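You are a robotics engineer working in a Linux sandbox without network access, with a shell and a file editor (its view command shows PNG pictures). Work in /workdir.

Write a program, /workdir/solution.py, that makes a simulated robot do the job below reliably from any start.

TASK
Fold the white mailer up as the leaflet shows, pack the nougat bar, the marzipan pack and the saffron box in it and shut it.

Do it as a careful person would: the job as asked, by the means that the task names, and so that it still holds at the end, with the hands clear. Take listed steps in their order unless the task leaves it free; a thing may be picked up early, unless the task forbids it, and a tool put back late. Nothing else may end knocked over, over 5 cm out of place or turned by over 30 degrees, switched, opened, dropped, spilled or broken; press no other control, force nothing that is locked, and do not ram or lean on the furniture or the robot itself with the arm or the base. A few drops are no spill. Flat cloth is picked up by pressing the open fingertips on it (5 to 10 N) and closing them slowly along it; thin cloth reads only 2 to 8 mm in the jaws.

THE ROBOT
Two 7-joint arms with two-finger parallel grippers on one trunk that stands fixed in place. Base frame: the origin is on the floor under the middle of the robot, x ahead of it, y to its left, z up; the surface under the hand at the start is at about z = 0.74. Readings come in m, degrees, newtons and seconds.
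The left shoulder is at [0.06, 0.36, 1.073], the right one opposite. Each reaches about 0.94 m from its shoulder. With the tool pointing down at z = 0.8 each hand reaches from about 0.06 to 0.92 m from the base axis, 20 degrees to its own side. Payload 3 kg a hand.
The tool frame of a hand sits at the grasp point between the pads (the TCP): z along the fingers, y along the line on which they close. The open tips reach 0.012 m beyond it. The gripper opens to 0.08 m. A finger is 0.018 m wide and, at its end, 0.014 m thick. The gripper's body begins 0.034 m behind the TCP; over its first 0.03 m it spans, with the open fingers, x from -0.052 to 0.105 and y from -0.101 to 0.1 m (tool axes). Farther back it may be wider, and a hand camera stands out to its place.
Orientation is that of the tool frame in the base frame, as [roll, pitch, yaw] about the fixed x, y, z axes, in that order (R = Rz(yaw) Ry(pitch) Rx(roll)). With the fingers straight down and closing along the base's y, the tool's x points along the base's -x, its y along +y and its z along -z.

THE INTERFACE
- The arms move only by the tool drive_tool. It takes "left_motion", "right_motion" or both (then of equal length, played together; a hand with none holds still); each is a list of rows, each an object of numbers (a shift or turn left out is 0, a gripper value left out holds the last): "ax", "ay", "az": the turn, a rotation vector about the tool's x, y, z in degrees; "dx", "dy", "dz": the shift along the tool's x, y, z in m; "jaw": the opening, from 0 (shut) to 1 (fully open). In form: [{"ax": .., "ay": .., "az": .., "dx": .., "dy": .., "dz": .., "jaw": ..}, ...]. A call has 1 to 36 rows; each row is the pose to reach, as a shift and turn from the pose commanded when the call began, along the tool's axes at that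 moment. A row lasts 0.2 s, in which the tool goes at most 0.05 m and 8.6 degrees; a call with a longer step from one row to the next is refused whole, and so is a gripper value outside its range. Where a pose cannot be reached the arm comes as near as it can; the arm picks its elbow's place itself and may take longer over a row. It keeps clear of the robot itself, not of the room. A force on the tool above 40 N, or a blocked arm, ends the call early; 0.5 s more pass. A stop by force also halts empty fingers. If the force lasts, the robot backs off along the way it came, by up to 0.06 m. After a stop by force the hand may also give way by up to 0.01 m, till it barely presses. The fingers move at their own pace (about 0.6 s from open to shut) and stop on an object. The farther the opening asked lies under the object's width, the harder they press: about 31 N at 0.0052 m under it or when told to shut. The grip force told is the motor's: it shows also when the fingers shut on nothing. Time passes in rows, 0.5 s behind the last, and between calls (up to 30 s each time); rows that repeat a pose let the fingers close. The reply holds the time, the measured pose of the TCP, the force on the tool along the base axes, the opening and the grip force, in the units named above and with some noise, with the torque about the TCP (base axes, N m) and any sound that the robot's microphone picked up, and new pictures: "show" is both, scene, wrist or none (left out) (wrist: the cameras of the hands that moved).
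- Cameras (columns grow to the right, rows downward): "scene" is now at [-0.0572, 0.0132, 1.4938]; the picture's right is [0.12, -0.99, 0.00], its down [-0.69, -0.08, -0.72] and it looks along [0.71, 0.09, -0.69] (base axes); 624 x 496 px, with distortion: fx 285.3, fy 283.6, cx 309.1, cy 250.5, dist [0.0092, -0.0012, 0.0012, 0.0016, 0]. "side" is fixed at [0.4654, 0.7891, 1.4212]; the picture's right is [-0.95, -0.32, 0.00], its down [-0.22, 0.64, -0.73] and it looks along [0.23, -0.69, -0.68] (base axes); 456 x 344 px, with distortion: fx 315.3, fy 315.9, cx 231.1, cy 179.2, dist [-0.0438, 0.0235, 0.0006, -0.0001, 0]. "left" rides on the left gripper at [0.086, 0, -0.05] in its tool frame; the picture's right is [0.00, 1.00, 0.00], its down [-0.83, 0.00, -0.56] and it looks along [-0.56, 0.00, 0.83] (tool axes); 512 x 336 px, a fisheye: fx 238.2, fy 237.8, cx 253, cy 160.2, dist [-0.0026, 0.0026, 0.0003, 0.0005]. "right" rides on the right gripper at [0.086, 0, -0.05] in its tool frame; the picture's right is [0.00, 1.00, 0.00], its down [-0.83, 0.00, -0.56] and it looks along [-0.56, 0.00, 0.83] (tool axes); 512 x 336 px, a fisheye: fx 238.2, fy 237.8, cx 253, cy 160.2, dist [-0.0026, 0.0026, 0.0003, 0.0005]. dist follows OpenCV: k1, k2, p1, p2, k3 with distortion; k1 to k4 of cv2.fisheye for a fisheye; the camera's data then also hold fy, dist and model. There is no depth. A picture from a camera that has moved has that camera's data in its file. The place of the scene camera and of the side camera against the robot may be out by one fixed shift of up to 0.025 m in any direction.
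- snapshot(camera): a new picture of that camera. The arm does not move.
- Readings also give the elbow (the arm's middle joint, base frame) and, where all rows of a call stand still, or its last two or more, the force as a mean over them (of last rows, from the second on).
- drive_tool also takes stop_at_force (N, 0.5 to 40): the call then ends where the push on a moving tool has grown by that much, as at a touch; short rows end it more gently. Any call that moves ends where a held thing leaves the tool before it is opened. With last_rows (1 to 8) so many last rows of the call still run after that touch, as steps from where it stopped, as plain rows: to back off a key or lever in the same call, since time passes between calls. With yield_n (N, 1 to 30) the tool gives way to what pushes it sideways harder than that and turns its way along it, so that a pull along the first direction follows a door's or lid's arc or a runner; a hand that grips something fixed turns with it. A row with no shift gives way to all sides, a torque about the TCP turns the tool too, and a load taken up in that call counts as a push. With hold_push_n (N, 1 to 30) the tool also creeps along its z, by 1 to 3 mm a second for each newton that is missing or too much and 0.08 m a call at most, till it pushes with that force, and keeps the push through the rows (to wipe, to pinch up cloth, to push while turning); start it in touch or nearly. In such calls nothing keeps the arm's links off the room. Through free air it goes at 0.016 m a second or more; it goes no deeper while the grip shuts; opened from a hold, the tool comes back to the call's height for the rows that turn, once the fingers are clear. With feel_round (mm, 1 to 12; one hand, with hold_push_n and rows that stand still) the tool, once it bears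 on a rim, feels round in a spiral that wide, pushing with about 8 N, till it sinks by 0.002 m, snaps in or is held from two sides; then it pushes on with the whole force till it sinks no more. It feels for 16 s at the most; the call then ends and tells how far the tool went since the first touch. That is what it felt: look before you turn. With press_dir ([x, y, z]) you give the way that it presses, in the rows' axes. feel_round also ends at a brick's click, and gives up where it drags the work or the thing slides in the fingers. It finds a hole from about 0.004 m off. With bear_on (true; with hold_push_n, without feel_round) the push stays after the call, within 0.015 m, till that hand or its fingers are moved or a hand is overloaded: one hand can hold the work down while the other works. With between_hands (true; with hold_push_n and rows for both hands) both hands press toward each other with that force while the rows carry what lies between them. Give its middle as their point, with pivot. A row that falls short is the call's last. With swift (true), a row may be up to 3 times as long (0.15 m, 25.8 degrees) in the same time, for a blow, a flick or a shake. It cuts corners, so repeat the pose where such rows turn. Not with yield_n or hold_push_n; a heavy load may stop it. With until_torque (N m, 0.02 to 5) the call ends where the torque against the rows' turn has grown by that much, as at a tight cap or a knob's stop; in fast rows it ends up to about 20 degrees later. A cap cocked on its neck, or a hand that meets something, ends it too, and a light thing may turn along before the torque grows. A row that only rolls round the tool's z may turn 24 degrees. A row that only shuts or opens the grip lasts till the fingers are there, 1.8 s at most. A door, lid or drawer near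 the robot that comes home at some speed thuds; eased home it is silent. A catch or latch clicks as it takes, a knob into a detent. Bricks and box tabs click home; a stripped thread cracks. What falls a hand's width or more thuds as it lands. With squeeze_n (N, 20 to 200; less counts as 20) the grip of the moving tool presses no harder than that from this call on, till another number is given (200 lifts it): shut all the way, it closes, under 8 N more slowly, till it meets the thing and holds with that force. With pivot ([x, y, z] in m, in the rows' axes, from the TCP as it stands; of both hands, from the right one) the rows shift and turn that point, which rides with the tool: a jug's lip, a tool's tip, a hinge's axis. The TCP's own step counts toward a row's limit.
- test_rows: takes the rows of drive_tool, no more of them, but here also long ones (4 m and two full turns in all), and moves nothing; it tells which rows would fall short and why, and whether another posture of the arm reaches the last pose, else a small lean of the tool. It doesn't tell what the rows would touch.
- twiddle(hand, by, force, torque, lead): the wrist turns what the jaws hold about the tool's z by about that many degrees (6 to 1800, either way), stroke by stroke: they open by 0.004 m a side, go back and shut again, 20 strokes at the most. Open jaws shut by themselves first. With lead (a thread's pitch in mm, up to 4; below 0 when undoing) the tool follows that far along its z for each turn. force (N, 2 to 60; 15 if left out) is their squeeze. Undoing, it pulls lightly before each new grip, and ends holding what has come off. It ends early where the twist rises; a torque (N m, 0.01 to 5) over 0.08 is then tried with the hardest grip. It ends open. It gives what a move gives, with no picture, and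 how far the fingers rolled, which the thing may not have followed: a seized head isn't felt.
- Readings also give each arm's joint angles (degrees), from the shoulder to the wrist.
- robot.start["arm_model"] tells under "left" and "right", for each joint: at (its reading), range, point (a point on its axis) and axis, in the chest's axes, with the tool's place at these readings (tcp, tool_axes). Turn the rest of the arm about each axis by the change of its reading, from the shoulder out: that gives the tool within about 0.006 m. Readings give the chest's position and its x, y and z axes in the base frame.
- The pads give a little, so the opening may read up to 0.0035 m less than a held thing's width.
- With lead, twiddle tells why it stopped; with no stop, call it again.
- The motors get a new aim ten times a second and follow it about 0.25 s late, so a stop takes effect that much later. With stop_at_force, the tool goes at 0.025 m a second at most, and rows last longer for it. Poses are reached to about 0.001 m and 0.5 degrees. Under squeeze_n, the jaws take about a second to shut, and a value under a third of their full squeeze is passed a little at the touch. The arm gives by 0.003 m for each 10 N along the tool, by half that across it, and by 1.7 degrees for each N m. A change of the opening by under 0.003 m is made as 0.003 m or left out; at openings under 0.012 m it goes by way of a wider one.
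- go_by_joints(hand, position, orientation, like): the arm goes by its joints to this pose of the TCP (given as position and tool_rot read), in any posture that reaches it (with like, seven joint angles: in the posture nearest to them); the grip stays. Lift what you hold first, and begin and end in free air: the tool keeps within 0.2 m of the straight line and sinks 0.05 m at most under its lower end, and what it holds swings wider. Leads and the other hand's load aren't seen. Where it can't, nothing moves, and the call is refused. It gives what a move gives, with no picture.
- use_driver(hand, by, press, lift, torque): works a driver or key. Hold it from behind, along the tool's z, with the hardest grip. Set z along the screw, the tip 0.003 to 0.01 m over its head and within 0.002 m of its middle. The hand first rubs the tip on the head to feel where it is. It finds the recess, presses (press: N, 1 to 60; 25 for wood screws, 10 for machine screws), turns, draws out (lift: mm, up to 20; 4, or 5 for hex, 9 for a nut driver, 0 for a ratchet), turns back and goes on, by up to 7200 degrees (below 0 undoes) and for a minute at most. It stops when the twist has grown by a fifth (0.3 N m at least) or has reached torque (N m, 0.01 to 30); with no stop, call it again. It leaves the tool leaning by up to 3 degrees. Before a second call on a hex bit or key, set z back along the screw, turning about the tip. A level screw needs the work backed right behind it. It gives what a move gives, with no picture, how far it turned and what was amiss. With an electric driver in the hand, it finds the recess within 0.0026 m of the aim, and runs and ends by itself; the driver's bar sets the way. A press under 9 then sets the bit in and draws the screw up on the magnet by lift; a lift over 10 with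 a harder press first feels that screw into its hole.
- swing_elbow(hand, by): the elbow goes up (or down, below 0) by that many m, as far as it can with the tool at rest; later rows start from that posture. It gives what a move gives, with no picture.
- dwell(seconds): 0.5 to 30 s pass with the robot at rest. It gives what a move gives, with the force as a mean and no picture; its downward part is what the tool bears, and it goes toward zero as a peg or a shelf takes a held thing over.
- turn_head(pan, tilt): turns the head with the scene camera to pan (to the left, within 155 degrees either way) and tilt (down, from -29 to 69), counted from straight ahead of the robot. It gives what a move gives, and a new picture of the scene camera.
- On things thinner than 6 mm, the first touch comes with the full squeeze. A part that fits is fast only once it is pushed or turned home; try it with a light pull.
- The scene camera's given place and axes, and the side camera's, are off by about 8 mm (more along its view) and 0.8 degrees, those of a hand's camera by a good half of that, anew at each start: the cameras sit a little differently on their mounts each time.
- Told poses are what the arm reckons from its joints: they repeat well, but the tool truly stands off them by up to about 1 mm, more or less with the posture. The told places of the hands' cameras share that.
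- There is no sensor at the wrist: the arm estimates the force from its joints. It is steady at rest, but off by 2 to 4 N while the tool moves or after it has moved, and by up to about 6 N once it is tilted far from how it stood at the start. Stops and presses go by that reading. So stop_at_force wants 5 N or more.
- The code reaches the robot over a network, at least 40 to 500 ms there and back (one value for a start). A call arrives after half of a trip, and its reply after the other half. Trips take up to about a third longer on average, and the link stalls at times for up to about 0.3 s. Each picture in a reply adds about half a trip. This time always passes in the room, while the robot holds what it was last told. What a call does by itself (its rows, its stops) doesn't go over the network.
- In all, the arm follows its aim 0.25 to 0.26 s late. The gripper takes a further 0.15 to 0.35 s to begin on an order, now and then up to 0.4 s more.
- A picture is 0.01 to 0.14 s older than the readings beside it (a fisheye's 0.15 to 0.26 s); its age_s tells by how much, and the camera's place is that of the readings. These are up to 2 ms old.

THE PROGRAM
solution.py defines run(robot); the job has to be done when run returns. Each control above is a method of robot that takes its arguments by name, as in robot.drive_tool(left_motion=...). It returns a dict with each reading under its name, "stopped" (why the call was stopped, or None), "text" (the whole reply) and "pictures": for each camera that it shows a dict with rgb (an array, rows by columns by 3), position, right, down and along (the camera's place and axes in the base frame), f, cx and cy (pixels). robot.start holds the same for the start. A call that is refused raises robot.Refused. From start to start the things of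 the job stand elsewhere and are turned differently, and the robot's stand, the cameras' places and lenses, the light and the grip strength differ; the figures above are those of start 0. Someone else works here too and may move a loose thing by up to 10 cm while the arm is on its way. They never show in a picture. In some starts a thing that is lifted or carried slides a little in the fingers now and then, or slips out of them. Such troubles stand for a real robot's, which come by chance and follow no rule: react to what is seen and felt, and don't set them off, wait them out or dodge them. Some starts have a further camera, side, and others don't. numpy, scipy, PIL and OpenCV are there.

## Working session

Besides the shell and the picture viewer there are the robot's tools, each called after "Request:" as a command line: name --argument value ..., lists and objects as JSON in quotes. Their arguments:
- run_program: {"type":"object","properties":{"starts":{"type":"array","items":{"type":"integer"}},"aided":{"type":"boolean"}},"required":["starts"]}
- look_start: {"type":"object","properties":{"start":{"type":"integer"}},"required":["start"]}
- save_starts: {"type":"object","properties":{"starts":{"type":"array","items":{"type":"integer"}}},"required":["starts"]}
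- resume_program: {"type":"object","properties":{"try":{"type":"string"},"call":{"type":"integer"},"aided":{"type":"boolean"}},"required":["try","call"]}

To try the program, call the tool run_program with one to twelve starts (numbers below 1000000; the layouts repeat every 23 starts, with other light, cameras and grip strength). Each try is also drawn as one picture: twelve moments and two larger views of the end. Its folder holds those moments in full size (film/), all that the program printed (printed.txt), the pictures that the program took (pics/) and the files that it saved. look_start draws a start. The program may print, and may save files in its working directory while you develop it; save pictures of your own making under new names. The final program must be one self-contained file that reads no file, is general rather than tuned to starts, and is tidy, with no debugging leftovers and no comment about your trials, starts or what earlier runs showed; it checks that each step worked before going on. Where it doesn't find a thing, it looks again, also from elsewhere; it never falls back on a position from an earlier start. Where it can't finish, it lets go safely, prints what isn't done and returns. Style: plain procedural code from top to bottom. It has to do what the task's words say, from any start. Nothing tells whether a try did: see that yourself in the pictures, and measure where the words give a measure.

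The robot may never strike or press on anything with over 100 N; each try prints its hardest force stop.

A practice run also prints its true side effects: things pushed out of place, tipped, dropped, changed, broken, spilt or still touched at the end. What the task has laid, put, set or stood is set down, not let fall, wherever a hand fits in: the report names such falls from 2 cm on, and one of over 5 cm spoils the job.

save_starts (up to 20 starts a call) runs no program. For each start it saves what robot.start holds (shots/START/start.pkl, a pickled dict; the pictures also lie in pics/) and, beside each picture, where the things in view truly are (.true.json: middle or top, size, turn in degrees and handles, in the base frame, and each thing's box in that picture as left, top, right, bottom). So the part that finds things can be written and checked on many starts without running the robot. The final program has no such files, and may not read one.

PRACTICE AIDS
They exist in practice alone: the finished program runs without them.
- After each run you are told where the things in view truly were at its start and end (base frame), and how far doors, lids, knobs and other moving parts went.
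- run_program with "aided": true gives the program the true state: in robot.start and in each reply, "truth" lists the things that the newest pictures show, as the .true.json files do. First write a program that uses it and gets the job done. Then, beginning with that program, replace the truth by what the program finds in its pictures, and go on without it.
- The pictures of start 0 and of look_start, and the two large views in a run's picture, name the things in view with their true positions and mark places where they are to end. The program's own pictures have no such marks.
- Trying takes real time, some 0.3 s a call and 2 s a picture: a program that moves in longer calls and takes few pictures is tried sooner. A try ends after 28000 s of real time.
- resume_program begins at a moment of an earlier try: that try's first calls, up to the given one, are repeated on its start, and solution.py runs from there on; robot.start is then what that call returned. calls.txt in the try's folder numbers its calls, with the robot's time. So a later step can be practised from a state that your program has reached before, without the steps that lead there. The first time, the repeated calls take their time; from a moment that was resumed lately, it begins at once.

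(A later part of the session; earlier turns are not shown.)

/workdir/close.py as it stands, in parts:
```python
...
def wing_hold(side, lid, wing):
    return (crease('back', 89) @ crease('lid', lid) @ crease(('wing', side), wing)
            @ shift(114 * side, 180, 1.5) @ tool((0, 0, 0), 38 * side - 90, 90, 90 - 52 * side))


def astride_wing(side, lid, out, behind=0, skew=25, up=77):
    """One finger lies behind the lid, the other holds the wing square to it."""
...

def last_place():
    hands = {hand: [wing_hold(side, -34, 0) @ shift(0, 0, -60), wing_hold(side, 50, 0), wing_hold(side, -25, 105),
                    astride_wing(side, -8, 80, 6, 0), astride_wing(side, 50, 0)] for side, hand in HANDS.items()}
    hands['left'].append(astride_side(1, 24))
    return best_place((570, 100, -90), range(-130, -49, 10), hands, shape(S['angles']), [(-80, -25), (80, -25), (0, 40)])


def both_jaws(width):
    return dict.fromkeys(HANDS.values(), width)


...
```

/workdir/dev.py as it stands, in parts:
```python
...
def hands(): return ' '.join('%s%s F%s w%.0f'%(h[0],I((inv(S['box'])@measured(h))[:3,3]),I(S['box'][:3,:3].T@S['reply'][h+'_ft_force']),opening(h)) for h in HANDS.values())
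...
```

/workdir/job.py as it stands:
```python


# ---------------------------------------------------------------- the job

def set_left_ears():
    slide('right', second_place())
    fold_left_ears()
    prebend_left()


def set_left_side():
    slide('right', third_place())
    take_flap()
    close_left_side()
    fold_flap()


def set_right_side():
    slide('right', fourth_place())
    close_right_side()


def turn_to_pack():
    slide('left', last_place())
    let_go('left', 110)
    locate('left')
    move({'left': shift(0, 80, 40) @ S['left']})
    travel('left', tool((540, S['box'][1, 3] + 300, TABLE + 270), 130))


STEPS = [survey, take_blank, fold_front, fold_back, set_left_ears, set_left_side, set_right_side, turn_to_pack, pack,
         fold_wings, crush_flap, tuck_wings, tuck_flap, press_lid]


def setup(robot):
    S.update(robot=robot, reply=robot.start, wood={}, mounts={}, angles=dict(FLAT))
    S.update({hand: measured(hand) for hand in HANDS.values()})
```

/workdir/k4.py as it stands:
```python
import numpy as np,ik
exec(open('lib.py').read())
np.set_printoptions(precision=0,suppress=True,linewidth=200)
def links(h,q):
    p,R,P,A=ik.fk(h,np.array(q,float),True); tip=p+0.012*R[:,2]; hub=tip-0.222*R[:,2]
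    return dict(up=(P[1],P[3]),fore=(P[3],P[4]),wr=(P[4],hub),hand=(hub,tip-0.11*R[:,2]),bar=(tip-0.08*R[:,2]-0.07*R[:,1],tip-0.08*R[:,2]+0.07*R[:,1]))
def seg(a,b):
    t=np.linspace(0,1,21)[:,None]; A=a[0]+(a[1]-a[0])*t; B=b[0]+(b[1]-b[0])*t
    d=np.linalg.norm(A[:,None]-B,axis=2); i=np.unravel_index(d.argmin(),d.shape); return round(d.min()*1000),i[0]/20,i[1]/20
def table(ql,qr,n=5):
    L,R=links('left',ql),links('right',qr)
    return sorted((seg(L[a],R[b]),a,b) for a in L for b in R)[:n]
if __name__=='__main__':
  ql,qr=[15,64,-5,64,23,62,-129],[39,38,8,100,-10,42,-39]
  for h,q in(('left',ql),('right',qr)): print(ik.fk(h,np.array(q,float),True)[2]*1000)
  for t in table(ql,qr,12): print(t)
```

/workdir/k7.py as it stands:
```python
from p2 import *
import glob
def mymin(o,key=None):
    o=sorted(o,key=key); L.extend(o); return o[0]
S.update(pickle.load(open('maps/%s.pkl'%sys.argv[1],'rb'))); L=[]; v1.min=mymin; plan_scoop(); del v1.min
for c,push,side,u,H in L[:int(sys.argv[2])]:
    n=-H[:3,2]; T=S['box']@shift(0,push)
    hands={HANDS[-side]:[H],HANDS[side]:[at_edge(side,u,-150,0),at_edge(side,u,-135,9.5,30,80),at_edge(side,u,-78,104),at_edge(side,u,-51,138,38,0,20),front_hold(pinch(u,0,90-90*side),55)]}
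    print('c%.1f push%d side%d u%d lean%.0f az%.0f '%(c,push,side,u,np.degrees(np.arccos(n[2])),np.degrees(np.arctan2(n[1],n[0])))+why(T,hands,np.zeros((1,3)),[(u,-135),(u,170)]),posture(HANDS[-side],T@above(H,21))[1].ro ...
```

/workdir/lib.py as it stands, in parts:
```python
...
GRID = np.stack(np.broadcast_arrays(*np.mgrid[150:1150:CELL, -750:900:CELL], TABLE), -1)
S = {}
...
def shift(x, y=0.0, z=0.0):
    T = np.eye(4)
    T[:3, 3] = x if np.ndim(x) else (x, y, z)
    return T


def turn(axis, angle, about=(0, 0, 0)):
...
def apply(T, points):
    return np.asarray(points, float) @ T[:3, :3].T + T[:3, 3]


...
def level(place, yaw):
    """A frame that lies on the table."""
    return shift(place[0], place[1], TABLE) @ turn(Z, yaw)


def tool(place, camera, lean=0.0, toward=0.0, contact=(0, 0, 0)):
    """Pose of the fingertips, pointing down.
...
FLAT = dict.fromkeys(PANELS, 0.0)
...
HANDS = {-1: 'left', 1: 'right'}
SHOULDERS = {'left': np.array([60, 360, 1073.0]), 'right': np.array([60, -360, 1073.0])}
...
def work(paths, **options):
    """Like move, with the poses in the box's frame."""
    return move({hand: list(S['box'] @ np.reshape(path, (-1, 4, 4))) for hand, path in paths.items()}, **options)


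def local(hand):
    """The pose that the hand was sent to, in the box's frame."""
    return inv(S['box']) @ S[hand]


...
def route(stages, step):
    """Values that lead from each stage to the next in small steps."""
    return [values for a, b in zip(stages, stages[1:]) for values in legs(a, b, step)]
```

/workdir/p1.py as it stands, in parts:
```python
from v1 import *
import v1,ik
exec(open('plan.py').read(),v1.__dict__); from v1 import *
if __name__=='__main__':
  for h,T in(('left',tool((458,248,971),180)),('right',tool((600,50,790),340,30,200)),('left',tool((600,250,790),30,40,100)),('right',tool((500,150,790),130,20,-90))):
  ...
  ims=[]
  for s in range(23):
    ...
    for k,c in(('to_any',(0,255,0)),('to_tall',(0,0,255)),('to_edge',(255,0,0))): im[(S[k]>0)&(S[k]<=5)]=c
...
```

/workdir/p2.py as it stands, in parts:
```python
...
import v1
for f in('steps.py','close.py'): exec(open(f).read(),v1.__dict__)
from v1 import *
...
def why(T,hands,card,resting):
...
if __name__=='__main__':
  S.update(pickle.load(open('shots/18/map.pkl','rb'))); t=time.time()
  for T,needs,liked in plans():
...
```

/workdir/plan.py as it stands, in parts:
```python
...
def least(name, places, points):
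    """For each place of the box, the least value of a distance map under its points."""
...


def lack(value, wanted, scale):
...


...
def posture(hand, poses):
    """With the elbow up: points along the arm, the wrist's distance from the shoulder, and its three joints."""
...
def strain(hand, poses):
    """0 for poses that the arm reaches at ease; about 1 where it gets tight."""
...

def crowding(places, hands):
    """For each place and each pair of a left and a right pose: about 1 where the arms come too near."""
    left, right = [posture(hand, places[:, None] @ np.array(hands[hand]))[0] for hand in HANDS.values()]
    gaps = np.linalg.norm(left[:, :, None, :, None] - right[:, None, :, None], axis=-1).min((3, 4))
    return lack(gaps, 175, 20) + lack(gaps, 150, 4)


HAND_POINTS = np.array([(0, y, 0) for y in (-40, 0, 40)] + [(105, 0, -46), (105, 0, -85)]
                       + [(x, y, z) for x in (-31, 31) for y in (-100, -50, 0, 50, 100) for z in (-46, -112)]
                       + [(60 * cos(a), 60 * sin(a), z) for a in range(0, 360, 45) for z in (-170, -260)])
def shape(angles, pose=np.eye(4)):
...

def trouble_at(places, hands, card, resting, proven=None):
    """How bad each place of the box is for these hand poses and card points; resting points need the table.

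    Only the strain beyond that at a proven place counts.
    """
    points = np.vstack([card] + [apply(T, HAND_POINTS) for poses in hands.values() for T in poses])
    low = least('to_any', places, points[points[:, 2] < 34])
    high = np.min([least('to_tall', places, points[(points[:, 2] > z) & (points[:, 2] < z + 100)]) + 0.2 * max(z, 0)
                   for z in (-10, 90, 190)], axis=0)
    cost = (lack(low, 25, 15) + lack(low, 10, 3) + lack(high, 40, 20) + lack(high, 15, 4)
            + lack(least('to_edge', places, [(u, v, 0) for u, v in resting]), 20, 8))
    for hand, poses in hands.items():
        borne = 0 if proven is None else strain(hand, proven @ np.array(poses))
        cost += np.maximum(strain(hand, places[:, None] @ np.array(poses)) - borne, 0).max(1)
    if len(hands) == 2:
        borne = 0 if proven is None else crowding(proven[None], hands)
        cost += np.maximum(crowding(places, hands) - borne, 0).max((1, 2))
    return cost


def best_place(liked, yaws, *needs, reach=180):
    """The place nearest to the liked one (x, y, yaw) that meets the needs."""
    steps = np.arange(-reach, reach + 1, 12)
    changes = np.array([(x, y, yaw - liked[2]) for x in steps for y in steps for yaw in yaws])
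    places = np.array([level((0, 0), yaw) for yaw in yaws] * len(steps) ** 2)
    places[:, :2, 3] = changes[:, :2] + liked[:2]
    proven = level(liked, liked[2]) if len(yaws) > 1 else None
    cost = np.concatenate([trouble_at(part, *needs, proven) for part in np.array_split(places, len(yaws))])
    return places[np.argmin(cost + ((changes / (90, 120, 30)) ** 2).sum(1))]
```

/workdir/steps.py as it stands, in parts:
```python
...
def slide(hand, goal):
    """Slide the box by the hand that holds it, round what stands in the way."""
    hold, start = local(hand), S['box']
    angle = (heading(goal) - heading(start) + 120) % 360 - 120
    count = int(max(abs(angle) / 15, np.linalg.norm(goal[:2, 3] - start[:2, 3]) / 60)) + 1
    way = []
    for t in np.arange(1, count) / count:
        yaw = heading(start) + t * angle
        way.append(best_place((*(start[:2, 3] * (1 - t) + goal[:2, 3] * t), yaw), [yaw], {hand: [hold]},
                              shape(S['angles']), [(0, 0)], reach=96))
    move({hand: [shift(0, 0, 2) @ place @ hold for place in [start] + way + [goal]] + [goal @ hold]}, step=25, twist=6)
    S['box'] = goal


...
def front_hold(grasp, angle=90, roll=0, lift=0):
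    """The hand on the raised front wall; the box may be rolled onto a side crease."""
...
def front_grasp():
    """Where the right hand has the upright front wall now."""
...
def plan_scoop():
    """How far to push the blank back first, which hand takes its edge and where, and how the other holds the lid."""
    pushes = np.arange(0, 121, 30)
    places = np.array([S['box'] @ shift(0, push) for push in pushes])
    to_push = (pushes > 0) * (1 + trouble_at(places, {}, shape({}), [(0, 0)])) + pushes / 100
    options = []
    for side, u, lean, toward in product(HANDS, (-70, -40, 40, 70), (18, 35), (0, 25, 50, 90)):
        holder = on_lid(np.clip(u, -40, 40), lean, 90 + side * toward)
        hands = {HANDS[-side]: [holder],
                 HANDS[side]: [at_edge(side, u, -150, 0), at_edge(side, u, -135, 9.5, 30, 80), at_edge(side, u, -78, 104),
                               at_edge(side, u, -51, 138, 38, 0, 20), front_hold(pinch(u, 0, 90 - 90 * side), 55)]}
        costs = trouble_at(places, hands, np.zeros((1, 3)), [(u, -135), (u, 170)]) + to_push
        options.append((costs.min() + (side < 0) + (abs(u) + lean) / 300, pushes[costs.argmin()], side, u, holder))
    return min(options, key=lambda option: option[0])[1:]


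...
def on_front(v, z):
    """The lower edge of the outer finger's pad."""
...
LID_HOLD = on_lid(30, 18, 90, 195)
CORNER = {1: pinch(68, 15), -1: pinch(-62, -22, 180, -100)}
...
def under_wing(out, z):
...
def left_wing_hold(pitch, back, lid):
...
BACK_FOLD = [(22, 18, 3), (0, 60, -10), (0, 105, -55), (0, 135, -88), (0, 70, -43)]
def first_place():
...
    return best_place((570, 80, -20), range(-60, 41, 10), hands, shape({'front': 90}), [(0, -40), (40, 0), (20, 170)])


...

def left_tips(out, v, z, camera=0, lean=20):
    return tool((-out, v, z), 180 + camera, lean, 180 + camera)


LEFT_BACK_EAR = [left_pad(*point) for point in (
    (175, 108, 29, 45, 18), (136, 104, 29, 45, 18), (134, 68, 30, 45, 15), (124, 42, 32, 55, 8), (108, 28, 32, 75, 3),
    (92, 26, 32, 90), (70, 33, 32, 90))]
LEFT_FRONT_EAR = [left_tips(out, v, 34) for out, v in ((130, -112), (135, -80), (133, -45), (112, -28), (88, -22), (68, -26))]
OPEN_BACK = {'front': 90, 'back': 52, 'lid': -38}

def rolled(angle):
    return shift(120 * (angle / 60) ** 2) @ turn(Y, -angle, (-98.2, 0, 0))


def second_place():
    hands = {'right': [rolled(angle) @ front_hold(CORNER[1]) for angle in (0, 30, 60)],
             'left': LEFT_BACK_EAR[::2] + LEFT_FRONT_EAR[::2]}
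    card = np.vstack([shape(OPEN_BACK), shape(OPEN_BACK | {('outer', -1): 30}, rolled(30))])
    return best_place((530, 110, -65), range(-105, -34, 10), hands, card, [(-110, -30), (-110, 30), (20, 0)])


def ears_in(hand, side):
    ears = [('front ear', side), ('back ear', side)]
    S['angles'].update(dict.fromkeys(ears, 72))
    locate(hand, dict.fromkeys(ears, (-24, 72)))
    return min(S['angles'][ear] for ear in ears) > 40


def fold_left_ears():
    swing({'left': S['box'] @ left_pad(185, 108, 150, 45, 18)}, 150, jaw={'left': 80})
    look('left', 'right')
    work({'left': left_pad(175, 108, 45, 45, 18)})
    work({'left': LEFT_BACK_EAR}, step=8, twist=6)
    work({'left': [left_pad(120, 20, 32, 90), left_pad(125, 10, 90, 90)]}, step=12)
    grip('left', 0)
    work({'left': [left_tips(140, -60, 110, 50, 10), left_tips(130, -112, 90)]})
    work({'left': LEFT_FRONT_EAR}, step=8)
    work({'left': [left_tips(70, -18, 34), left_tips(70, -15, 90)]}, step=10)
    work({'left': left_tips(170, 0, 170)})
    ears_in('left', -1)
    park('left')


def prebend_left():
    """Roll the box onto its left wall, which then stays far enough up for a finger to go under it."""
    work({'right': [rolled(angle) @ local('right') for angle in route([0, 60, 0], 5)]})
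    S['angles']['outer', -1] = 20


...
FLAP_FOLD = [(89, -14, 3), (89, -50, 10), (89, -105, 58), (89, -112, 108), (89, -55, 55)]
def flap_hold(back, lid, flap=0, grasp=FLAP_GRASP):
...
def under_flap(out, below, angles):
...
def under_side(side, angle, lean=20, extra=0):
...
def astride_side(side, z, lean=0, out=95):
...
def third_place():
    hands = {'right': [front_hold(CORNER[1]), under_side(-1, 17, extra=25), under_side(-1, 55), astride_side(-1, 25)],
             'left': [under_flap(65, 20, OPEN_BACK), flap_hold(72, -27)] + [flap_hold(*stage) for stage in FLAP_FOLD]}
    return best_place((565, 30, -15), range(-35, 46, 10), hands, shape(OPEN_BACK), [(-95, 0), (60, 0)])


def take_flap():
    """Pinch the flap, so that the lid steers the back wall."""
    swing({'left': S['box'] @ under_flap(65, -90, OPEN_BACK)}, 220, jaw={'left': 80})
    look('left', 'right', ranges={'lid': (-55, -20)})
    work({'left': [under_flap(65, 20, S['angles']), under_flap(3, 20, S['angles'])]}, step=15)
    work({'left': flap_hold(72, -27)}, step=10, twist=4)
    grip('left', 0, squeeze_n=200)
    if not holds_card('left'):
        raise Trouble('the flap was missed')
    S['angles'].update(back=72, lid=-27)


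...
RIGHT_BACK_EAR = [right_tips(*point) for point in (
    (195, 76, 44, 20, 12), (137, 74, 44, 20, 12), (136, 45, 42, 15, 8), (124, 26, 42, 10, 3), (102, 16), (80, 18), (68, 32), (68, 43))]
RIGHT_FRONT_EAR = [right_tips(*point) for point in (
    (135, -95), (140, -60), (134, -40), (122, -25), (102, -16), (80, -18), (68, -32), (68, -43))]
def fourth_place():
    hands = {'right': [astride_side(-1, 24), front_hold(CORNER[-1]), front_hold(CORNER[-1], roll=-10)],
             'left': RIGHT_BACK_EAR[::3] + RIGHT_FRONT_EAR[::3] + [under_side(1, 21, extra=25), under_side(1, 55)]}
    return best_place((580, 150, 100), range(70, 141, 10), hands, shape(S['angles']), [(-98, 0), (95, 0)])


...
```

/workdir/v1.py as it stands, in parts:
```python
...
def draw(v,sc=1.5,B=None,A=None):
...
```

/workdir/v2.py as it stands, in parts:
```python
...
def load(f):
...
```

```bash
cd /workdir; tail -6 runs/090*/moves.txt | cut -c1-210; python3 - <<'E'
import re,os
os.chdir('/workdir')
from k4 import *
l=open([f for f in __import__('glob').glob('runs/090*/moves.txt')][0]).read().strip().split('\n')[-1]
q=[list(map(int,m.split())) for m in re.findall(r'\[([-\d ]+)\]',l) if len(m.split())==7]
for t in table(*q,8): print(t)
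for h,qq in zip(('left','right'),q): print(ik.fk(h,np.array(qq,float),True)[2][[3,4,6]]*1000)
E
```

```text
116 fold_left_ears/set_left_ears l[-148   79   53] F[0 2 0] w80 r[ 68 -56  43] F[ 1 -1  5] w3 [-48  31  40 140 -16   9  -7] [  37   47    2   92   20   43 -102] 
117 fold_left_ears/set_left_ears l[-31  33  31] F[-9 -3 -1] w80 r[ 72 -54  43] F[7 3 2] w3 [ -2  31  14 124 -16  26  59] [  37   47    2   92   20   42 -101] 
118 fold_left_ears/set_left_ears l[-85  10  90] F[-2  2 -2] w80 r[ 68 -55  43] F[2 2 3] w3 [ -7  17  17 137 -10  27  54] [  37   47    2   92   20   43 -102] 
119 grip/fold_left_ears l[-85  10  90] F[-2  1 -2] w0 r[ 68 -55  43] F[1 2 4] w3 [ -7  17  17 137 -10  28  54] [  37   47    2   92   20   43 -102] 
120 fold_left_ears/set_left_ears l[-129 -112   91] F[-3  4 -1] w0 r[ 68 -55  43] F[1 1 5] w3 [ -37    8   64  158   77    3 -106] [  37   47    2   92   20   43 -102] 
121 fold_left_ears/set_left_ears l[-76 -23  35] F[-1  4  0] w0 r[ 69 -56  43] F[ 2 -1  4] w3 [-17  27  34 143  48  -2 -90] [  37   47    2   92   20   43 -102] stopped in row 28 (left hand): the arm was blocked
((190, np.float64(0.0), np.float64(0.65)), 'bar', 'bar')
((200, np.float64(0.15), np.float64(1.0)), 'bar', 'hand')
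((203, np.float64(1.0), np.float64(0.15)), 'hand', 'bar')
((213, np.float64(1.0), np.float64(1.0)), 'hand', 'hand')
((257, np.float64(0.0), np.float64(0.25)), 'bar', 'wr')
((258, np.float64(0.0), np.float64(1.0)), 'bar', 'fore')
((259, np.float64(0.0), np.float64(0.0)), 'wr', 'wr')
((259, np.float64(0.0), np.float64(1.0)), 'wr', 'fore')
[[ 269.  376. 1323.]
 [ 416.  247.  983.]
 [ 509.  269.  882.]]
[[ 288. -185. 1228.]
 [ 530.   15.  993.]
 [ 593.   72.  883.]]
```

```bash
cd /workdir; sed -n '114,123p' runs/090*/calls.txt | cut -c1-200; grep -l "blocked" runs/*/log.txt runs/*/printed.txt 2>/dev/null | head; python3 - <<'E'
s=open('plan.py').read()
a=s.index('def trouble_at'); 
s=s[:a]+'''def trouble_at(places, scenes, card, resting, proven=None):
    """How bad each place of the box is for the card's points and the hands' poses; resting points need the table.

    A scene holds poses that the hands take at the same time. Only the strain beyond that at a proven place counts.
    """
    points = np.vstack([card] + [apply(T, HAND_POINTS) for scene in scenes for poses in scene.values() for T in poses])
    low = least('to_any', places, points[points[:, 2] < 34])
    high = np.min([least('to_tall', places, points[(points[:, 2] > z) & (points[:, 2] < z + 100)]) + 0.2 * max(z, 0)
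                   for z in (-10, 90, 190)], axis=0)
    cost = (lack(low, 25, 15) + lack(low, 10, 3) + lack(high, 40, 20) + lack(high, 15, 4)
            + lack(least('to_edge', places, [(u, v, 0) for u, v in resting]), 20, 8))
    for scene in scenes:
        for hand, poses in scene.items():
            borne = 0 if proven is None else strain(hand, proven @ np.array(poses))
            cost += np.maximum(strain(hand, places[:, None] @ np.array(poses)) - borne, 0).max(1)
        if len(scene) == 2:
            cost += crowding(places, scene)
    return cost


'''+s[s.index('def best_place'):]
s=s.replace('''    """For each place and each pair of a left and a right pose: about 1 where the arms come too near."""''','''    """For each place of the box: over 1 where the arms come too near each other."""''')
s=s.replace("def crowding(places, hands):","def crowding(places, scene):").replace("np.array(hands[hand]))[0]","np.array(scene[hand]))[0]").replace(".min((3, 4))",".min((1, 2, 3, 4))")
open('plan.py','w').write(s)
s=open('steps.py').read()
s=s.replace("[yaw], {hand: [hold]},","[yaw], [{hand: [hold]}],").replace("trouble_at(places, {}, shape","trouble_at(places, [], shape")
s=s.replace("        hands = {HANDS[-side]: [holder],\n                 HANDS[side]","        scene = {HANDS[-side]: [holder],\n                 HANDS[side]").replace("trouble_at(places, hands, np.zeros","trouble_at(places, [scene], np.zeros")
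s=s.replace('''    hands = {'right': [on_front(2, 25), front_hold(CORNER[1])],
             'left': [LID_HOLD, under_wing(55, 11)] + [left_wing_hold(*stage) for stage in BACK_FOLD]}
    return best_place((570, 80, -20), range(-60, 41, 10), hands,''','''    scenes = [{'right': [on_front(2, 25)], 'left': [LID_HOLD]},
              {'right': [front_hold(CORNER[1])], 'left': [under_wing(55, 11)] + [left_wing_hold(*stage) for stage in BACK_FOLD]}]
    return best_place((570, 80, -20), range(-60, 41, 10), scenes,''')
s=s.replace('''    hands = {'right': [rolled(angle) @ front_hold(CORNER[1]) for angle in (0, 30, 60)],
             'left': LEFT_BACK_EAR[::2] + LEFT_FRONT_EAR[::2]}
''','''    scenes = [{'right': [front_hold(CORNER[1])], 'left': LEFT_BACK_EAR[::2] + LEFT_FRONT_EAR[::2]},
              {'right': [rolled(angle) @ front_hold(CORNER[1]) for angle in (30, 60)]}]
''').replace("range(-105, -34, 10), hands,","range(-105, -34, 10), scenes,")
s=s.replace('''    hands = {'right': [front_hold(CORNER[1]), under_side(-1, 17, extra=25), under_side(-1, 55), astride_side(-1, 25)],
             'left': [under_flap(65, 20, OPEN_BACK), flap_hold(72, -27)] + [flap_hold(*stage) for stage in FLAP_FOLD]}
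    return best_place((565, 30, -15), range(-35, 46, 10), hands,''','''    scenes = [{'right': [front_hold(CORNER[1]), under_side(-1, 17, extra=25), under_side(-1, 55)],
               'left': [under_flap(65, 20, OPEN_BACK), flap_hold(72, -27)]},
              {'right': [astride_side(-1, 25)], 'left': [flap_hold(*stage) for stage in FLAP_FOLD]}]
    return best_place((565, 30, -15), range(-35, 46, 10), scenes,''')
s=s.replace('''    hands = {'right': [astride_side(-1, 24), front_hold(CORNER[-1]), front_hold(CORNER[-1], roll=-10)],
             'left': RIGHT_BACK_EAR[::3] + RIGHT_FRONT_EAR[::3] + [under_side(1, 21, extra=25), under_side(1, 55)]}
    return best_place((580, 150, 100), range(70, 141, 10), hands,''','''    scenes = [{'right': [astride_side(-1, 24), front_hold(CORNER[-1], roll=-10)]},
              {'right': [front_hold(CORNER[-1])],
               'left': RIGHT_BACK_EAR[::3] + RIGHT_FRONT_EAR[::3] + [under_side(1, 21, extra=25), under_side(1, 55), astride_side(1, 24)]}]
    return best_place((580, 150, 100), range(70, 141, 10), scenes,''')
s=s.replace("def left_tips(out, v, z, camera=0, lean=20):\n    return tool((-out, v, z), 180 + camera, lean, 180 + camera)","def left_tips(out, v, z, camera=0):\n    return tool((-out, v, z), 180 + camera)").replace("left_tips(140, -60, 110, 50, 10)","left_tips(140, -60, 110, 50)").replace("left_tips(170, 0, 170)","left_tips(130, 0, 170)")
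open('steps.py','w').write(s)
s=open('close.py').read()
s=s.replace('''    hands = {hand: [wing_hold(side, -34, 0)''','''    scene = {hand: [wing_hold(side, -34, 0)''').replace('''    hands['left'].append(astride_side(1, 24))
    return best_place((570, 100, -90), range(-130, -49, 10), hands, shape(S['angles']), [''','''    return best_place((570, 100, -90), range(-130, -49, 10), [scene, {'left': [astride_side(1, 24)]}], shape(S['angles']),
                      [''')
open('close.py','w').write(s)
s=open('p2.py').read()
a=s.index('def why'); b=s.index('HALF=')
s=s[:a]+'''def why(T,scenes,card,resting):
    P=T[None]; pts=np.vstack([card]+[apply(H,HAND_POINTS) for sc in scenes for ps in sc.values() for H in ps]); o=[]
    for n,v,w in(('any',least('to_any',P,pts[pts[:,2]<36])[0],20),('tall',least('to_tall',P,pts[pts[:,2]<290])[0],32),('edge',least('to_edge',P,[(u,v,0) for u,v in resting])[0],12)):
        if v<w: o.append('%s%.0f'%(n,v))
    for i,sc in enumerate(scenes):
      for h,ps in sc.items():
        s=strain(h,T@np.array(ps)); k=s.argmax()
        if s[k]>0.6:
            w,sp,tw,be,ro=posture(h,T@ps[k]); w=w[0]; o.append('%s%d.%d:%.1f(sp%.0f tw%.0f be%.0f ro%.0f x%.0f f%.0f)'%(h[0],i,k,s[k],sp,tw,be,ro,w[0],np.linalg.norm(w-SHOULDERS[h]*(1,-1,1))))
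      if len(sc)==2:
        l,r=[posture(h,T@np.array(sc[h]))[0].reshape(-1,3) for h in HANDS.values()]; g=np.linalg.norm(l[:,None]-r,axis=2).min()
        if g<175: o.append('gap%d:%.0f'%(i,g))
    return ' '.join(o)
'''+s[b:]
s=s.replace("'shots/18/map.pkl'","'maps/%s.pkl'%(sys.argv[1] if sys.argv[1:] else 2)")
open('p2.py','w').write(s)
E
sed -i 's/why(T,hands,/why(T,[hands],/' k7.py; python3 p2.py 3
```

```text
114 151.9 s snapshot
115 152.2 s snapshot
116 153.3 s drive_tool
117 159.4 s drive_tool
118 162.0 s drive_tool
119 163.5 s drive_tool
120 166.7 s drive_tool
121 173.5 s drive_tool
122 173.6 s snapshot
123 173.6 s snapshot
runs/090_start3/log.txt
runs/040_start2/printed.txt
(570, 80, -20) nominal: any-21 l1.4:3.3(sp341 tw-131 be46 ro-111 x386 f714) | chosen [582. 128.] -20 l1.4:1.9(sp342 tw-122 be48 ro-109 x395 f760)
(530, 110, -65) nominal: any-85 l0.4:8.0(sp284 tw0 be7 ro-35 x297 f635) gap0:158 | chosen [566. 194.] -55 l0.4:8.0(sp284 tw0 be7 ro-35 x317 f681) gap0:158
(565, 30, -15) nominal: any-57 | chosen [589. 126.] -15 
(580, 150, 100) nominal: any-14 l1.6:2.5(sp421 tw-47 be28 ro-221 x471 f881) | chosen [604. 174.] 100 l1.6:2.2(sp447 tw-43 be30 ro-219 x493 f914)
(570, 100, -90) nominal: any-57 l0.1:2.1(sp416 tw-112 be56 ro-214 x470 f817) r0.1:5.9(sp470 tw136 be45 ro-216 x473 f655) gap0:69 | chosen [522. 220.] -80 tall7 l0.1:2.6(sp346 tw-108 be60 ro-219 x388 f873) r0.1:4.9(sp521 tw134 be41 ro-211 x462 f569) gap0:69
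2.172706365585327
```

```bash
cd /workdir; cat > k8.py <<'E'
from p2 import *
S.update(to_any=np.full(GRID.shape[:2],300.),to_tall=np.full(GRID.shape[:2],300.),to_edge=np.full(GRID.shape[:2],300.))
def table(name,scenes,yaws,xs=(520,570,620,670),ys=(0,100,200)):
    print(name,'cols: x',xs,'x y',ys)
    for yaw in yaws:
        print('%5d'%yaw,' | '.join(' '.join('%4.1f'%min(trouble_at(level((x,y),yaw)[None],scenes,np.zeros((1,3)),[(0,0)])[0],99) for x in xs) for y in ys))
if __name__=='__main__':
  H=front_hold(CORNER[1])
  table('ears',[{'right':[H],'left':LEFT_BACK_EAR[::2]+LEFT_FRONT_EAR[::2]}],range(-110,11,15))
  table('roll slide',[{'right':[rolled(a)@H for a in(20,40,60)]}],range(-110,31,20))
  table('roll',[{'right':[turn(Y,-a,(-98,0,0))@H for a in(20,40,60)]}],range(-110,31,20))
E
python3 k8.py
```

```text
ears cols: x (520, 570, 620, 670) x y (0, 100, 200)
 -110  4.9  3.2  1.9  1.8 |  5.6  3.1  1.6  1.1 |  5.9  3.9  3.8  4.8
  -95  3.7  2.1  1.1  0.8 |  7.1  2.6  1.3  0.8 |  9.4  3.0  1.5  0.9
  -80  3.0  1.7  1.0  0.8 |  9.1  3.2  1.6  1.0 | 15.0  5.8  2.1  1.2
  -65  3.1  2.2  1.3  0.8 |  9.4  3.6  1.8  1.1 | 18.7  8.2  2.7  1.5
  -50  6.0  4.5  3.3  2.3 |  7.0  3.9  2.9  1.9 | 17.9  8.0  2.8  1.9
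  -35 21.3 15.8  9.8  4.9 | 16.9  9.8  7.0  4.2 | 13.1  6.5  4.5 85.7
  -20  8.7  5.7 15.4 12.8 |  5.8 19.2 20.1 36.5 |  9.7 19.6 65.6 99.0
   -5  5.1  7.2 11.1 83.0 |  7.2  8.0 22.5 99.0 |  6.6 36.5 99.0 99.0
   10 17.4 35.4 79.1 99.0 | 10.4 64.7 99.0 99.0 | 70.6 99.0 99.0 99.0
roll slide cols: x (520, 570, 620, 670) x y (0, 100, 200)
 -110  0.0  0.0  0.0  0.1 |  0.0  0.1 23.2 99.0 | 99.0 99.0 99.0 99.0
  -90  0.0  0.0  0.0  0.0 |  0.0  0.0  0.0  5.6 |  0.6 57.6 99.0 99.0
  -70  0.0  0.0  0.0  0.0 |  0.0  0.0  0.0  0.0 |  0.0  0.1  6.5 99.0
  -50  0.0  0.0  0.0  0.0 |  0.0  0.0  0.0  0.0 |  0.0  0.0  0.0  0.6
  -30  0.0  0.0  0.0  0.0 |  0.0  0.0  0.0  0.0 |  0.0  0.0  0.0  0.7
  -10  0.2  0.1  0.0  0.0 |  0.0  0.0  0.0  0.0 |  0.0  0.0  0.1 49.7
   10  1.9  2.1  2.7  3.6 |  0.4  0.7  1.0  1.2 |  0.0  0.0  4.2 99.0
   30  4.7  3.1  1.6 14.8 |  1.9 13.3 12.5 10.0 |  3.2  3.0 92.0 99.0
roll cols: x (520, 570, 620, 670) x y (0, 100, 200)
 -110  0.2 35.3 99.0 99.0 | 99.0 99.0 99.0 99.0 | 99.0 99.0 99.0 99.0
  -90  0.0  0.0  0.3 46.1 | 23.1 99.0 99.0 99.0 | 99.0 99.0 99.0 99.0
  -70  0.0  0.0  0.0  0.0 |  0.0  0.0  0.5 51.9 | 99.0 99.0 99.0 99.0
  -50  0.0  0.0  0.0  0.0 |  0.0  0.0  0.0  0.0 |  1.8  0.1  1.1 67.6
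  -30  0.0  0.0  0.0  0.0 |  0.0  0.0  0.0  0.0 |  0.2  0.0  0.0  0.5
  -10  0.1  0.1  0.1  0.0 |  0.0  0.0  0.0  0.0 |  0.0  0.0  0.0 17.1
   10  2.3  2.2  2.1  2.2 |  0.6  0.5  0.5  0.8 |  0.0  0.0  0.5 99.0
   30 15.5 22.4  4.1  6.7 |  4.0  3.3  3.5  2.5 |  2.2  2.9 27.5 99.0
```

```bash
cd /workdir; python3 - <<'E'
s=open('steps.py').read()
s=s.replace('''def left_tips(out, v, z, camera=0):
    return tool((-out, v, z), 180 + camera)''','''def left_tips(out, v, z=34, lean=0, camera=0):
    return tool((-out, v, z), 180 + camera, lean, 90)''')
s=s.replace("LEFT_FRONT_EAR = [left_tips(out, v, 34) for out, v in ((130, -112), (135, -80), (133, -45), (112, -28), (88, -22), (68, -26))]","LEFT_FRONT_EAR = [left_tips(*point) for point in (\n    (128, -106, 34, 12), (135, -80, 34, 8), (133, -45, 34, 4), (112, -28), (88, -22), (68, -26))]")
s=s.replace("[left_tips(140, -60, 110, 50), left_tips(130, -112, 90)]","[left_tips(135, -50, 100, 6, 50), left_tips(128, -106, 90, 12)]")
s=s.replace("[left_tips(70, -18, 34), left_tips(70, -15, 90)]","[left_tips(70, -18), left_tips(70, -15, 90)]")
a=s.index("def rolled"); b=s.index("def ears_in")
s=s[:a]+'''def second_place():
    scenes = [{'right': [front_hold(CORNER[1])], 'left': LEFT_BACK_EAR[::2] + LEFT_FRONT_EAR[::2]}]
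    return best_place((620, 90, -75), range(-105, -44, 10), scenes, shape(OPEN_BACK), [(-110, -30), (-110, 30), (20, 0)])


'''+s[b:]
s=s.replace("    work({'right': [rolled(angle) @ local('right') for angle in route([0, 60, 0], 5)]})","    work({'right': [front_hold(front_grasp(), roll=-angle) for angle in route([0, 60, 0], 5)]})")
s=s.replace('''              {'right': [astride_side(-1, 25)], 'left': [flap_hold(*stage) for stage in FLAP_FOLD]}]''','''              {'right': [astride_side(-1, 25)], 'left': [flap_hold(*stage) for stage in FLAP_FOLD]},
              {'right': [front_hold(CORNER[1], roll=-angle) for angle in (30, 60)]}]''')
s=s.replace("shape(OPEN_BACK), [(-95, 0), (60, 0)])","shape(OPEN_BACK), [(-130, 0), (60, 0)])")
open('steps.py','w').write(s)
s=open('job.py').read()
s=s.replace("    fold_left_ears()\n    prebend_left()\n","    fold_left_ears()\n").replace("    take_flap()\n","    prebend_left()\n    take_flap()\n")
open('job.py','w').write(s)
E
python3 p2.py 3 | cut -c1-200; python3 p2.py 2| cut -c1-200; grep -B1 -A3 blocked runs/040*/printed.txt | cut -c1-250 | head; ./mk "" 090 set_left_ears
```

```text
(570, 80, -20) nominal: any-21 l1.4:3.3(sp341 tw-131 be46 ro-111 x386 f714) | chosen [582. 128.] -20 l1.4:1.9(sp342 tw-122 be48 ro-109 x395 f760)
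(620, 90, -75) nominal: any-78 tall-21 gap0:158 | chosen [620. 186.] -65 tall14 gap0:158
(565, 30, -15) nominal: any-57 | chosen [589. 126.] -15 
(580, 150, 100) nominal: any-14 l1.6:2.5(sp421 tw-47 be28 ro-221 x471 f881) | chosen [604. 174.] 100 l1.6:2.2(sp447 tw-43 be30 ro-219 x493 f914)
(570, 100, -90) nominal: any-57 l0.1:2.1(sp416 tw-112 be56 ro-214 x470 f817) r0.1:5.9(sp470 tw136 be45 ro-216 x473 f655) gap0:69 | chosen [522. 220.] -80 tall7 l0.1:2.6(sp346 tw-108 be60 ro-219 x388 f
2.1182363033294678
(570, 80, -20) nominal: l1.4:3.3(sp341 tw-131 be46 ro-111 x386 f714) | chosen [570.  80.] -20 l1.4:3.3(sp341 tw-131 be46 ro-111 x386 f714)
(620, 90, -75) nominal: tall20 gap0:158 | chosen [620. 102.] -75 tall20 gap0:158
(565, 30, -15) nominal:  | chosen [565.  30.] -15 
(580, 150, 100) nominal: l1.6:2.5(sp421 tw-47 be28 ro-221 x471 f881) | chosen [580. 150.] 100 l1.6:2.5(sp421 tw-47 be28 ro-221 x471 f881)
(570, 100, -90) nominal: tall20 l0.1:2.1(sp416 tw-112 be56 ro-214 x470 f817) r0.1:5.9(sp470 tw136 be45 ro-216 x473 f655) gap0:69 | chosen [570. 100.] -90 tall20 l0.1:2.1(sp416 tw-112 be56 ro-214 x470 
2.099721670150757
    raise Trouble(short[0] if short else reply['stopped'])
<run_path>.Trouble: stopped in row 14 (right hand): the arm was blocked (hand on something outside); the commanded pose is now the measured one
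090_start3 call 110
```

```bash
cd /workdir; python3 - <<'E'
s=open('close.py').read()
a=s.index('def last_place'); b=s.index('def both_jaws')
s=s[:a]+'''def last_place():
    scenes = [{hand: [wing_hold(side, -34, 0) @ shift(0, 0, -60), wing_hold(side, 50, 0), astride_wing(side, -8, 80, 6, 0),
                      astride_wing(side, 50, 0)] for side, hand in HANDS.items()}, {'left': [astride_side(1, 24)]},
              {'left': [wing_hold(-1, -25, 0)], 'right': [wing_hold(1, -25, 105)]},
              {'left': [wing_hold(-1, -25, 105)], 'right': [wing_hold(1, -25, 35)]}]
    return best_place((570, 100, -90), range(-130, -49, 10), scenes, shape(S['angles']), [(-80, -25), (80, -25), (0, 40)])


'''+s[b:]
open('close.py','w').write(s)
E
python3 p2.py 3 | tail -2 | cut -c1-420; ./mk "" 090 set_left_ears
```

```text
(570, 100, -90) nominal: any-57 l0.1:2.1(sp416 tw-112 be56 ro-214 x470 f817) r0.1:5.9(sp470 tw136 be45 ro-216 x473 f655) | chosen [522. 220.] -80 tall7 l0.1:2.6(sp346 tw-108 be60 ro-219 x388 f873) r0.1:4.9(sp521 tw134 be41 ro-211 x462 f569)
2.1668431758880615
090_start3 call 110
```

Request:
resume_program --try "090_start3" --call 110 --aided true

```text
start 3: the program ran to its end; ended at 430 s after 156 calls; force stops 0; side effects: none; picture: runs/091_start3/film.png
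truly, at the start (base frame, m): white mailer middle [0.572, 0.283, 0.741], turned -124.0 degrees; nougat bar middle [0.518, -0.031, 0.754], turned 44.0 degrees; white mailer inside top [0.575, 0.281, 0.743], turned -124.0 degrees; marzipan pack middle [0.577, -0.092, 0.755], turned 44.0 degrees; saffron box middle [0.637, -0.153, 0.754], turned 44.0 degrees; goods tray middle [0.577, -0.092, 0.746], turned 44.0 degrees; white mailer front wall middle [0.497, 0.333, 0.741], turned to 0.0 degrees (shut 90.0, open 0.0); white mailer left front ear middle [0.565, 0.432, 0.741], turned to -0.0 degrees (shut 90.0, open 0.0); white mailer left outer wall middle [0.645, 0.393, 0.741], turned to -0.0 degrees (shut 90.0, open 0.0); white mailer left wall top middle [0.665, 0.424, 0.741], turned to 0.0 degrees (shut 90.0, open 0.0); white mailer back wall middle [0.647, 0.233, 0.741], turned to -0.0 degrees (shut 90.0, open 0.0); white mailer left back ear middle [0.712, 0.334, 0.741], turned to 0.0 degrees (shut 90.0, open 0.0); white mailer left inner wall middle [0.685, 0.454, 0.741], turned to 0.0 degrees (shut 90.0, open 0.0); white mailer right front ear middle [0.432, 0.232, 0.741], turned to -0.0 degrees (shut 90.0, open 0.0); white mailer right outer wall middle [0.499, 0.173, 0.741], turned to -0.0 degrees (shut 90.0, open 0.0); white mailer right lid wing middle [0.659, 0.091, 0.741], turned to 0.0 degrees (shut 90.0, open 0.0)
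truly, at the end (base frame, m): white mailer middle [0.524, 0.22, 0.741], turned -79.0 degrees; nougat bar middle [0.518, -0.031, 0.754], turned 44.0 degrees; white mailer inside top [0.528, 0.221, 0.743], turned -79.0 degrees; marzipan pack middle [0.517, 0.249, 0.752], turned 12.0 degrees; saffron box middle [0.536, 0.186, 0.751], turned 9.0 degrees; goods tray middle [0.577, -0.092, 0.746], turned 44.0 degrees; white mailer right wall top middle [0.542, 0.127, 0.809], turned to 89.6 degrees (shut 90.0, open 0.0); white mailer right front ear middle [0.511, 0.121, 0.774], turned to 89.5 degrees (shut 90.0, open 0.0); white mailer right outer wall middle [0.543, 0.123, 0.775], turned to 89.6 degrees (shut 90.0, open 0.0); white mailer right inner wall middle [0.541, 0.13, 0.776], turned to 89.8 degrees (shut 90.0, open 0.0); white mailer right back ear middle [0.573, 0.133, 0.774], turned to 89.5 degrees (shut 90.0, open 0.0); white mailer right lid wing middle [0.65, 0.131, 0.834], turned to 0.2 degrees (shut 90.0, open 0.0); white mailer front wall middle [0.468, 0.209, 0.775], turned to 89.4 degrees (shut 90.0, open 0.0); white mailer left lid wing middle [0.606, 0.35, 0.834], turned to 1.2 degrees (shut 90.0, open 0.0); white mailer back wall middle [0.58, 0.231, 0.775], turned to 89.0 degrees (shut 90.0, open 0.0); white mailer lid middle [0.628, 0.24, 0.834], turned to -61.4 degrees (shut 90.0, open 0.0)
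truly, parts that move: white mailer front wall turns from 90 (shut) to 0 (open) degrees: 0 at the start, 0 to 152.2 on the way, 89.4 at the end; white mailer left front ear turns from 90 (shut) to 0 (open) degrees: -0 at the start, -38 to 161.6 on the way, 89.5 at the end; white mailer left outer wall turns from 90 (shut) to 0 (open) degrees: -0 at the start, -0 to 90.2 on the way, 89.6 at the end; white mailer left wall top turns from 90 (shut) to 0 (open) degrees: 0 at the start, 0 to 96.7 on the way, 81 at the end; white mailer back wall turns from 90 (shut) to 0 (open) degrees: -0 at the start, -0 to 91.7 on the way, 89 at the end; white mailer left back ear turns from 90 (shut) to 0 (open) degrees: 0 at the start, 0 to 120.7 on the way, 89.5 at the end; white mailer left inner wall turns from 90 (shut) to 0 (open) degrees: 0 at the start, 0 to 110.5 on the way, 98.3 at the end; white mailer right front ear turns from 90 (shut) to 0 (open) degrees: -0 at the start, -38 to 171.5 on the way, 89.5 at the end
```

```bash
cd /workdir; ./lg 091
```

```text
== 091_start3
110 slide [620 198] -65
115 fold_left_ears ok 158/174 was [-1 -2] 0 err [-1.1 -0.7] -0.1   FW=90 
125 ears_in ok 101/150 was [-1  0] -0 err [1.  0.6] 0.4   FW=90 lFE=83(-10) lBE=61 
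125    HELPED
126 slide [589 126] -15
132 take_flap ok 142/172 was [2 1] 0 err [ 4.2 -1.6] 0.2   FW=90(+3) L=-36 rO=1(-3) 
132    HELPED
140 close_left_side ok 107/150 was [-1  0] 0 err [-2.5  2.2] 0.2   L=-27 lO=22 
161 close_left_side ok 69/95 was [-2  9] 1 err [2.5 2.4] -1.2   FW=88 L=-15 lT=81(+9) lI=99(-9) 
167 fold_flap ok 81/101 was [3 3] -1 err [-3.3  2.2] 0.0   FW=88 L=-55 lT=81(+9) lI=99(-9) 
168 slide [604 174] 100
173 close_right_side ok 63/67 was [-2  0] -1 err [-4.  -0.5] 0.2   FW=88 L=-56(-6) lT=81(+9) lI=98(-8) 
173    HELPED
180 close_right_side ok 102/155 was [ 0 -2] 0 err [ 2.1 -0.2] -0.0   FW=88 L=-56 
187 ears_in ok 101/133 was [2 0] -0 err [ 4.6 -0.1] 0.1   FW=88 rFE=87(-19) rBE=88(-28) 
187    HELPED
205 slide [522 220] -80
211 turn_to_pack ok 48/51 was [0 1] -0 err [ 3.2 -0.8] -0.1   FW=89 L=-56 
215 good marzipan pack 0.52 [577 -92 755] (array([ 1.5, -2.8]), 1)
217 good marzipan pack 0.54 [577 -92 755] (array([2.4, 1.8]), 1)
228 pack ok 60/63 was [ 3 -4] -1 err [-2.5  1.4] 0.2   FW=89 L=-56 
230 good saffron box 0.53 [ 637 -153  754] (array([1.4, 0.7]), -4)
232 good saffron box 0.52 [ 637 -153  754] (array([1. , 1.1]), 6)
243 pack ok 52/59 was [-3  1] 0 err [0.5 5.7] -0.0   FW=89 BW=89(+4) L=-61(+6) rO=90(+3) 
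243    HELPED
245 good nougat bar 0.75 [518 -31 754] (array([1. , 3.2]), 1)
247 good nougat bar 0.32 [518 -31 754] None
249 good nougat bar 0.75 [518 -31 754] (array([1.7, 2.5]), 1)
251 good nougat bar 0.34 [518 -31 754] None
253 good nougat bar 0.75 [518 -31 754] (array([1.7, 2.5]), 1)
255 good nougat bar 0.34 [518 -31 754] None
257 good nougat bar 0.75 [518 -31 754] (array([1.7, 2.5]), 1)
259 good nougat bar 0.34 [518 -31 754] None
261 good nougat bar 0.75 [518 -31 754] (array([1.7, 2.5]), 1)
263 good nougat bar 0.33 [518 -31 754] None
263 TROUBLE in pack the nougat bar could not be packed
266 end l[-288   73  270] F[-1  2 -2] w30 r[242 -54 109] F[ 1 -1  1] w63 box [0 0 0] [0 0 0] | FW=89 L=-61
```

```bash
cd /workdir; ls runs/091*/ | grep look | tr '\n' ' '; cat > v3.py <<'E'
# v3.py RUN N... : overlay of the TRUE model (first view of each look)
from v2 import *
ims=[]
for n in sys.argv[2:]:
    f=glob.glob('runs/%s*/look_%02d_*'%(sys.argv[1],int(n)))[0]; P,V=load(f); ims.append(draw(V[0],1.3,P['tfloor'],FLAT|P['tangles']))
ims+=[0*ims[0]]*(len(ims)%2); cv2.imwrite('m.png',np.vstack([np.hstack(ims[k:k+2]) for k in range(0,len(ims),2)]))
E
python3 v3.py 091 13 15 16 22
```

```text
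look_07_fold_left_ears.pkl look_08_ears_in.pkl look_09_take_flap.pkl look_10_close_left_side.pkl look_11_close_left_side.pkl look_12_fold_flap.pkl look_13_close_right_side.pkl look_14_close_right_side.pkl look_15_ears_in.pkl look_16_turn_to_pack.pkl look_17_marz.pkl look_18_marz.pkl look_19_pack.pkl look_20_saff.pkl look_21_saff.pkl look_22_pack.pkl look_23_noug.pkl look_24_noug.pkl look_25_noug.pkl look_26_noug.pkl look_27_noug.pkl look_28_noug.pkl look_29_noug.pkl look_30_noug.pkl look_31_noug.pkl look_32_noug.pkl 
```

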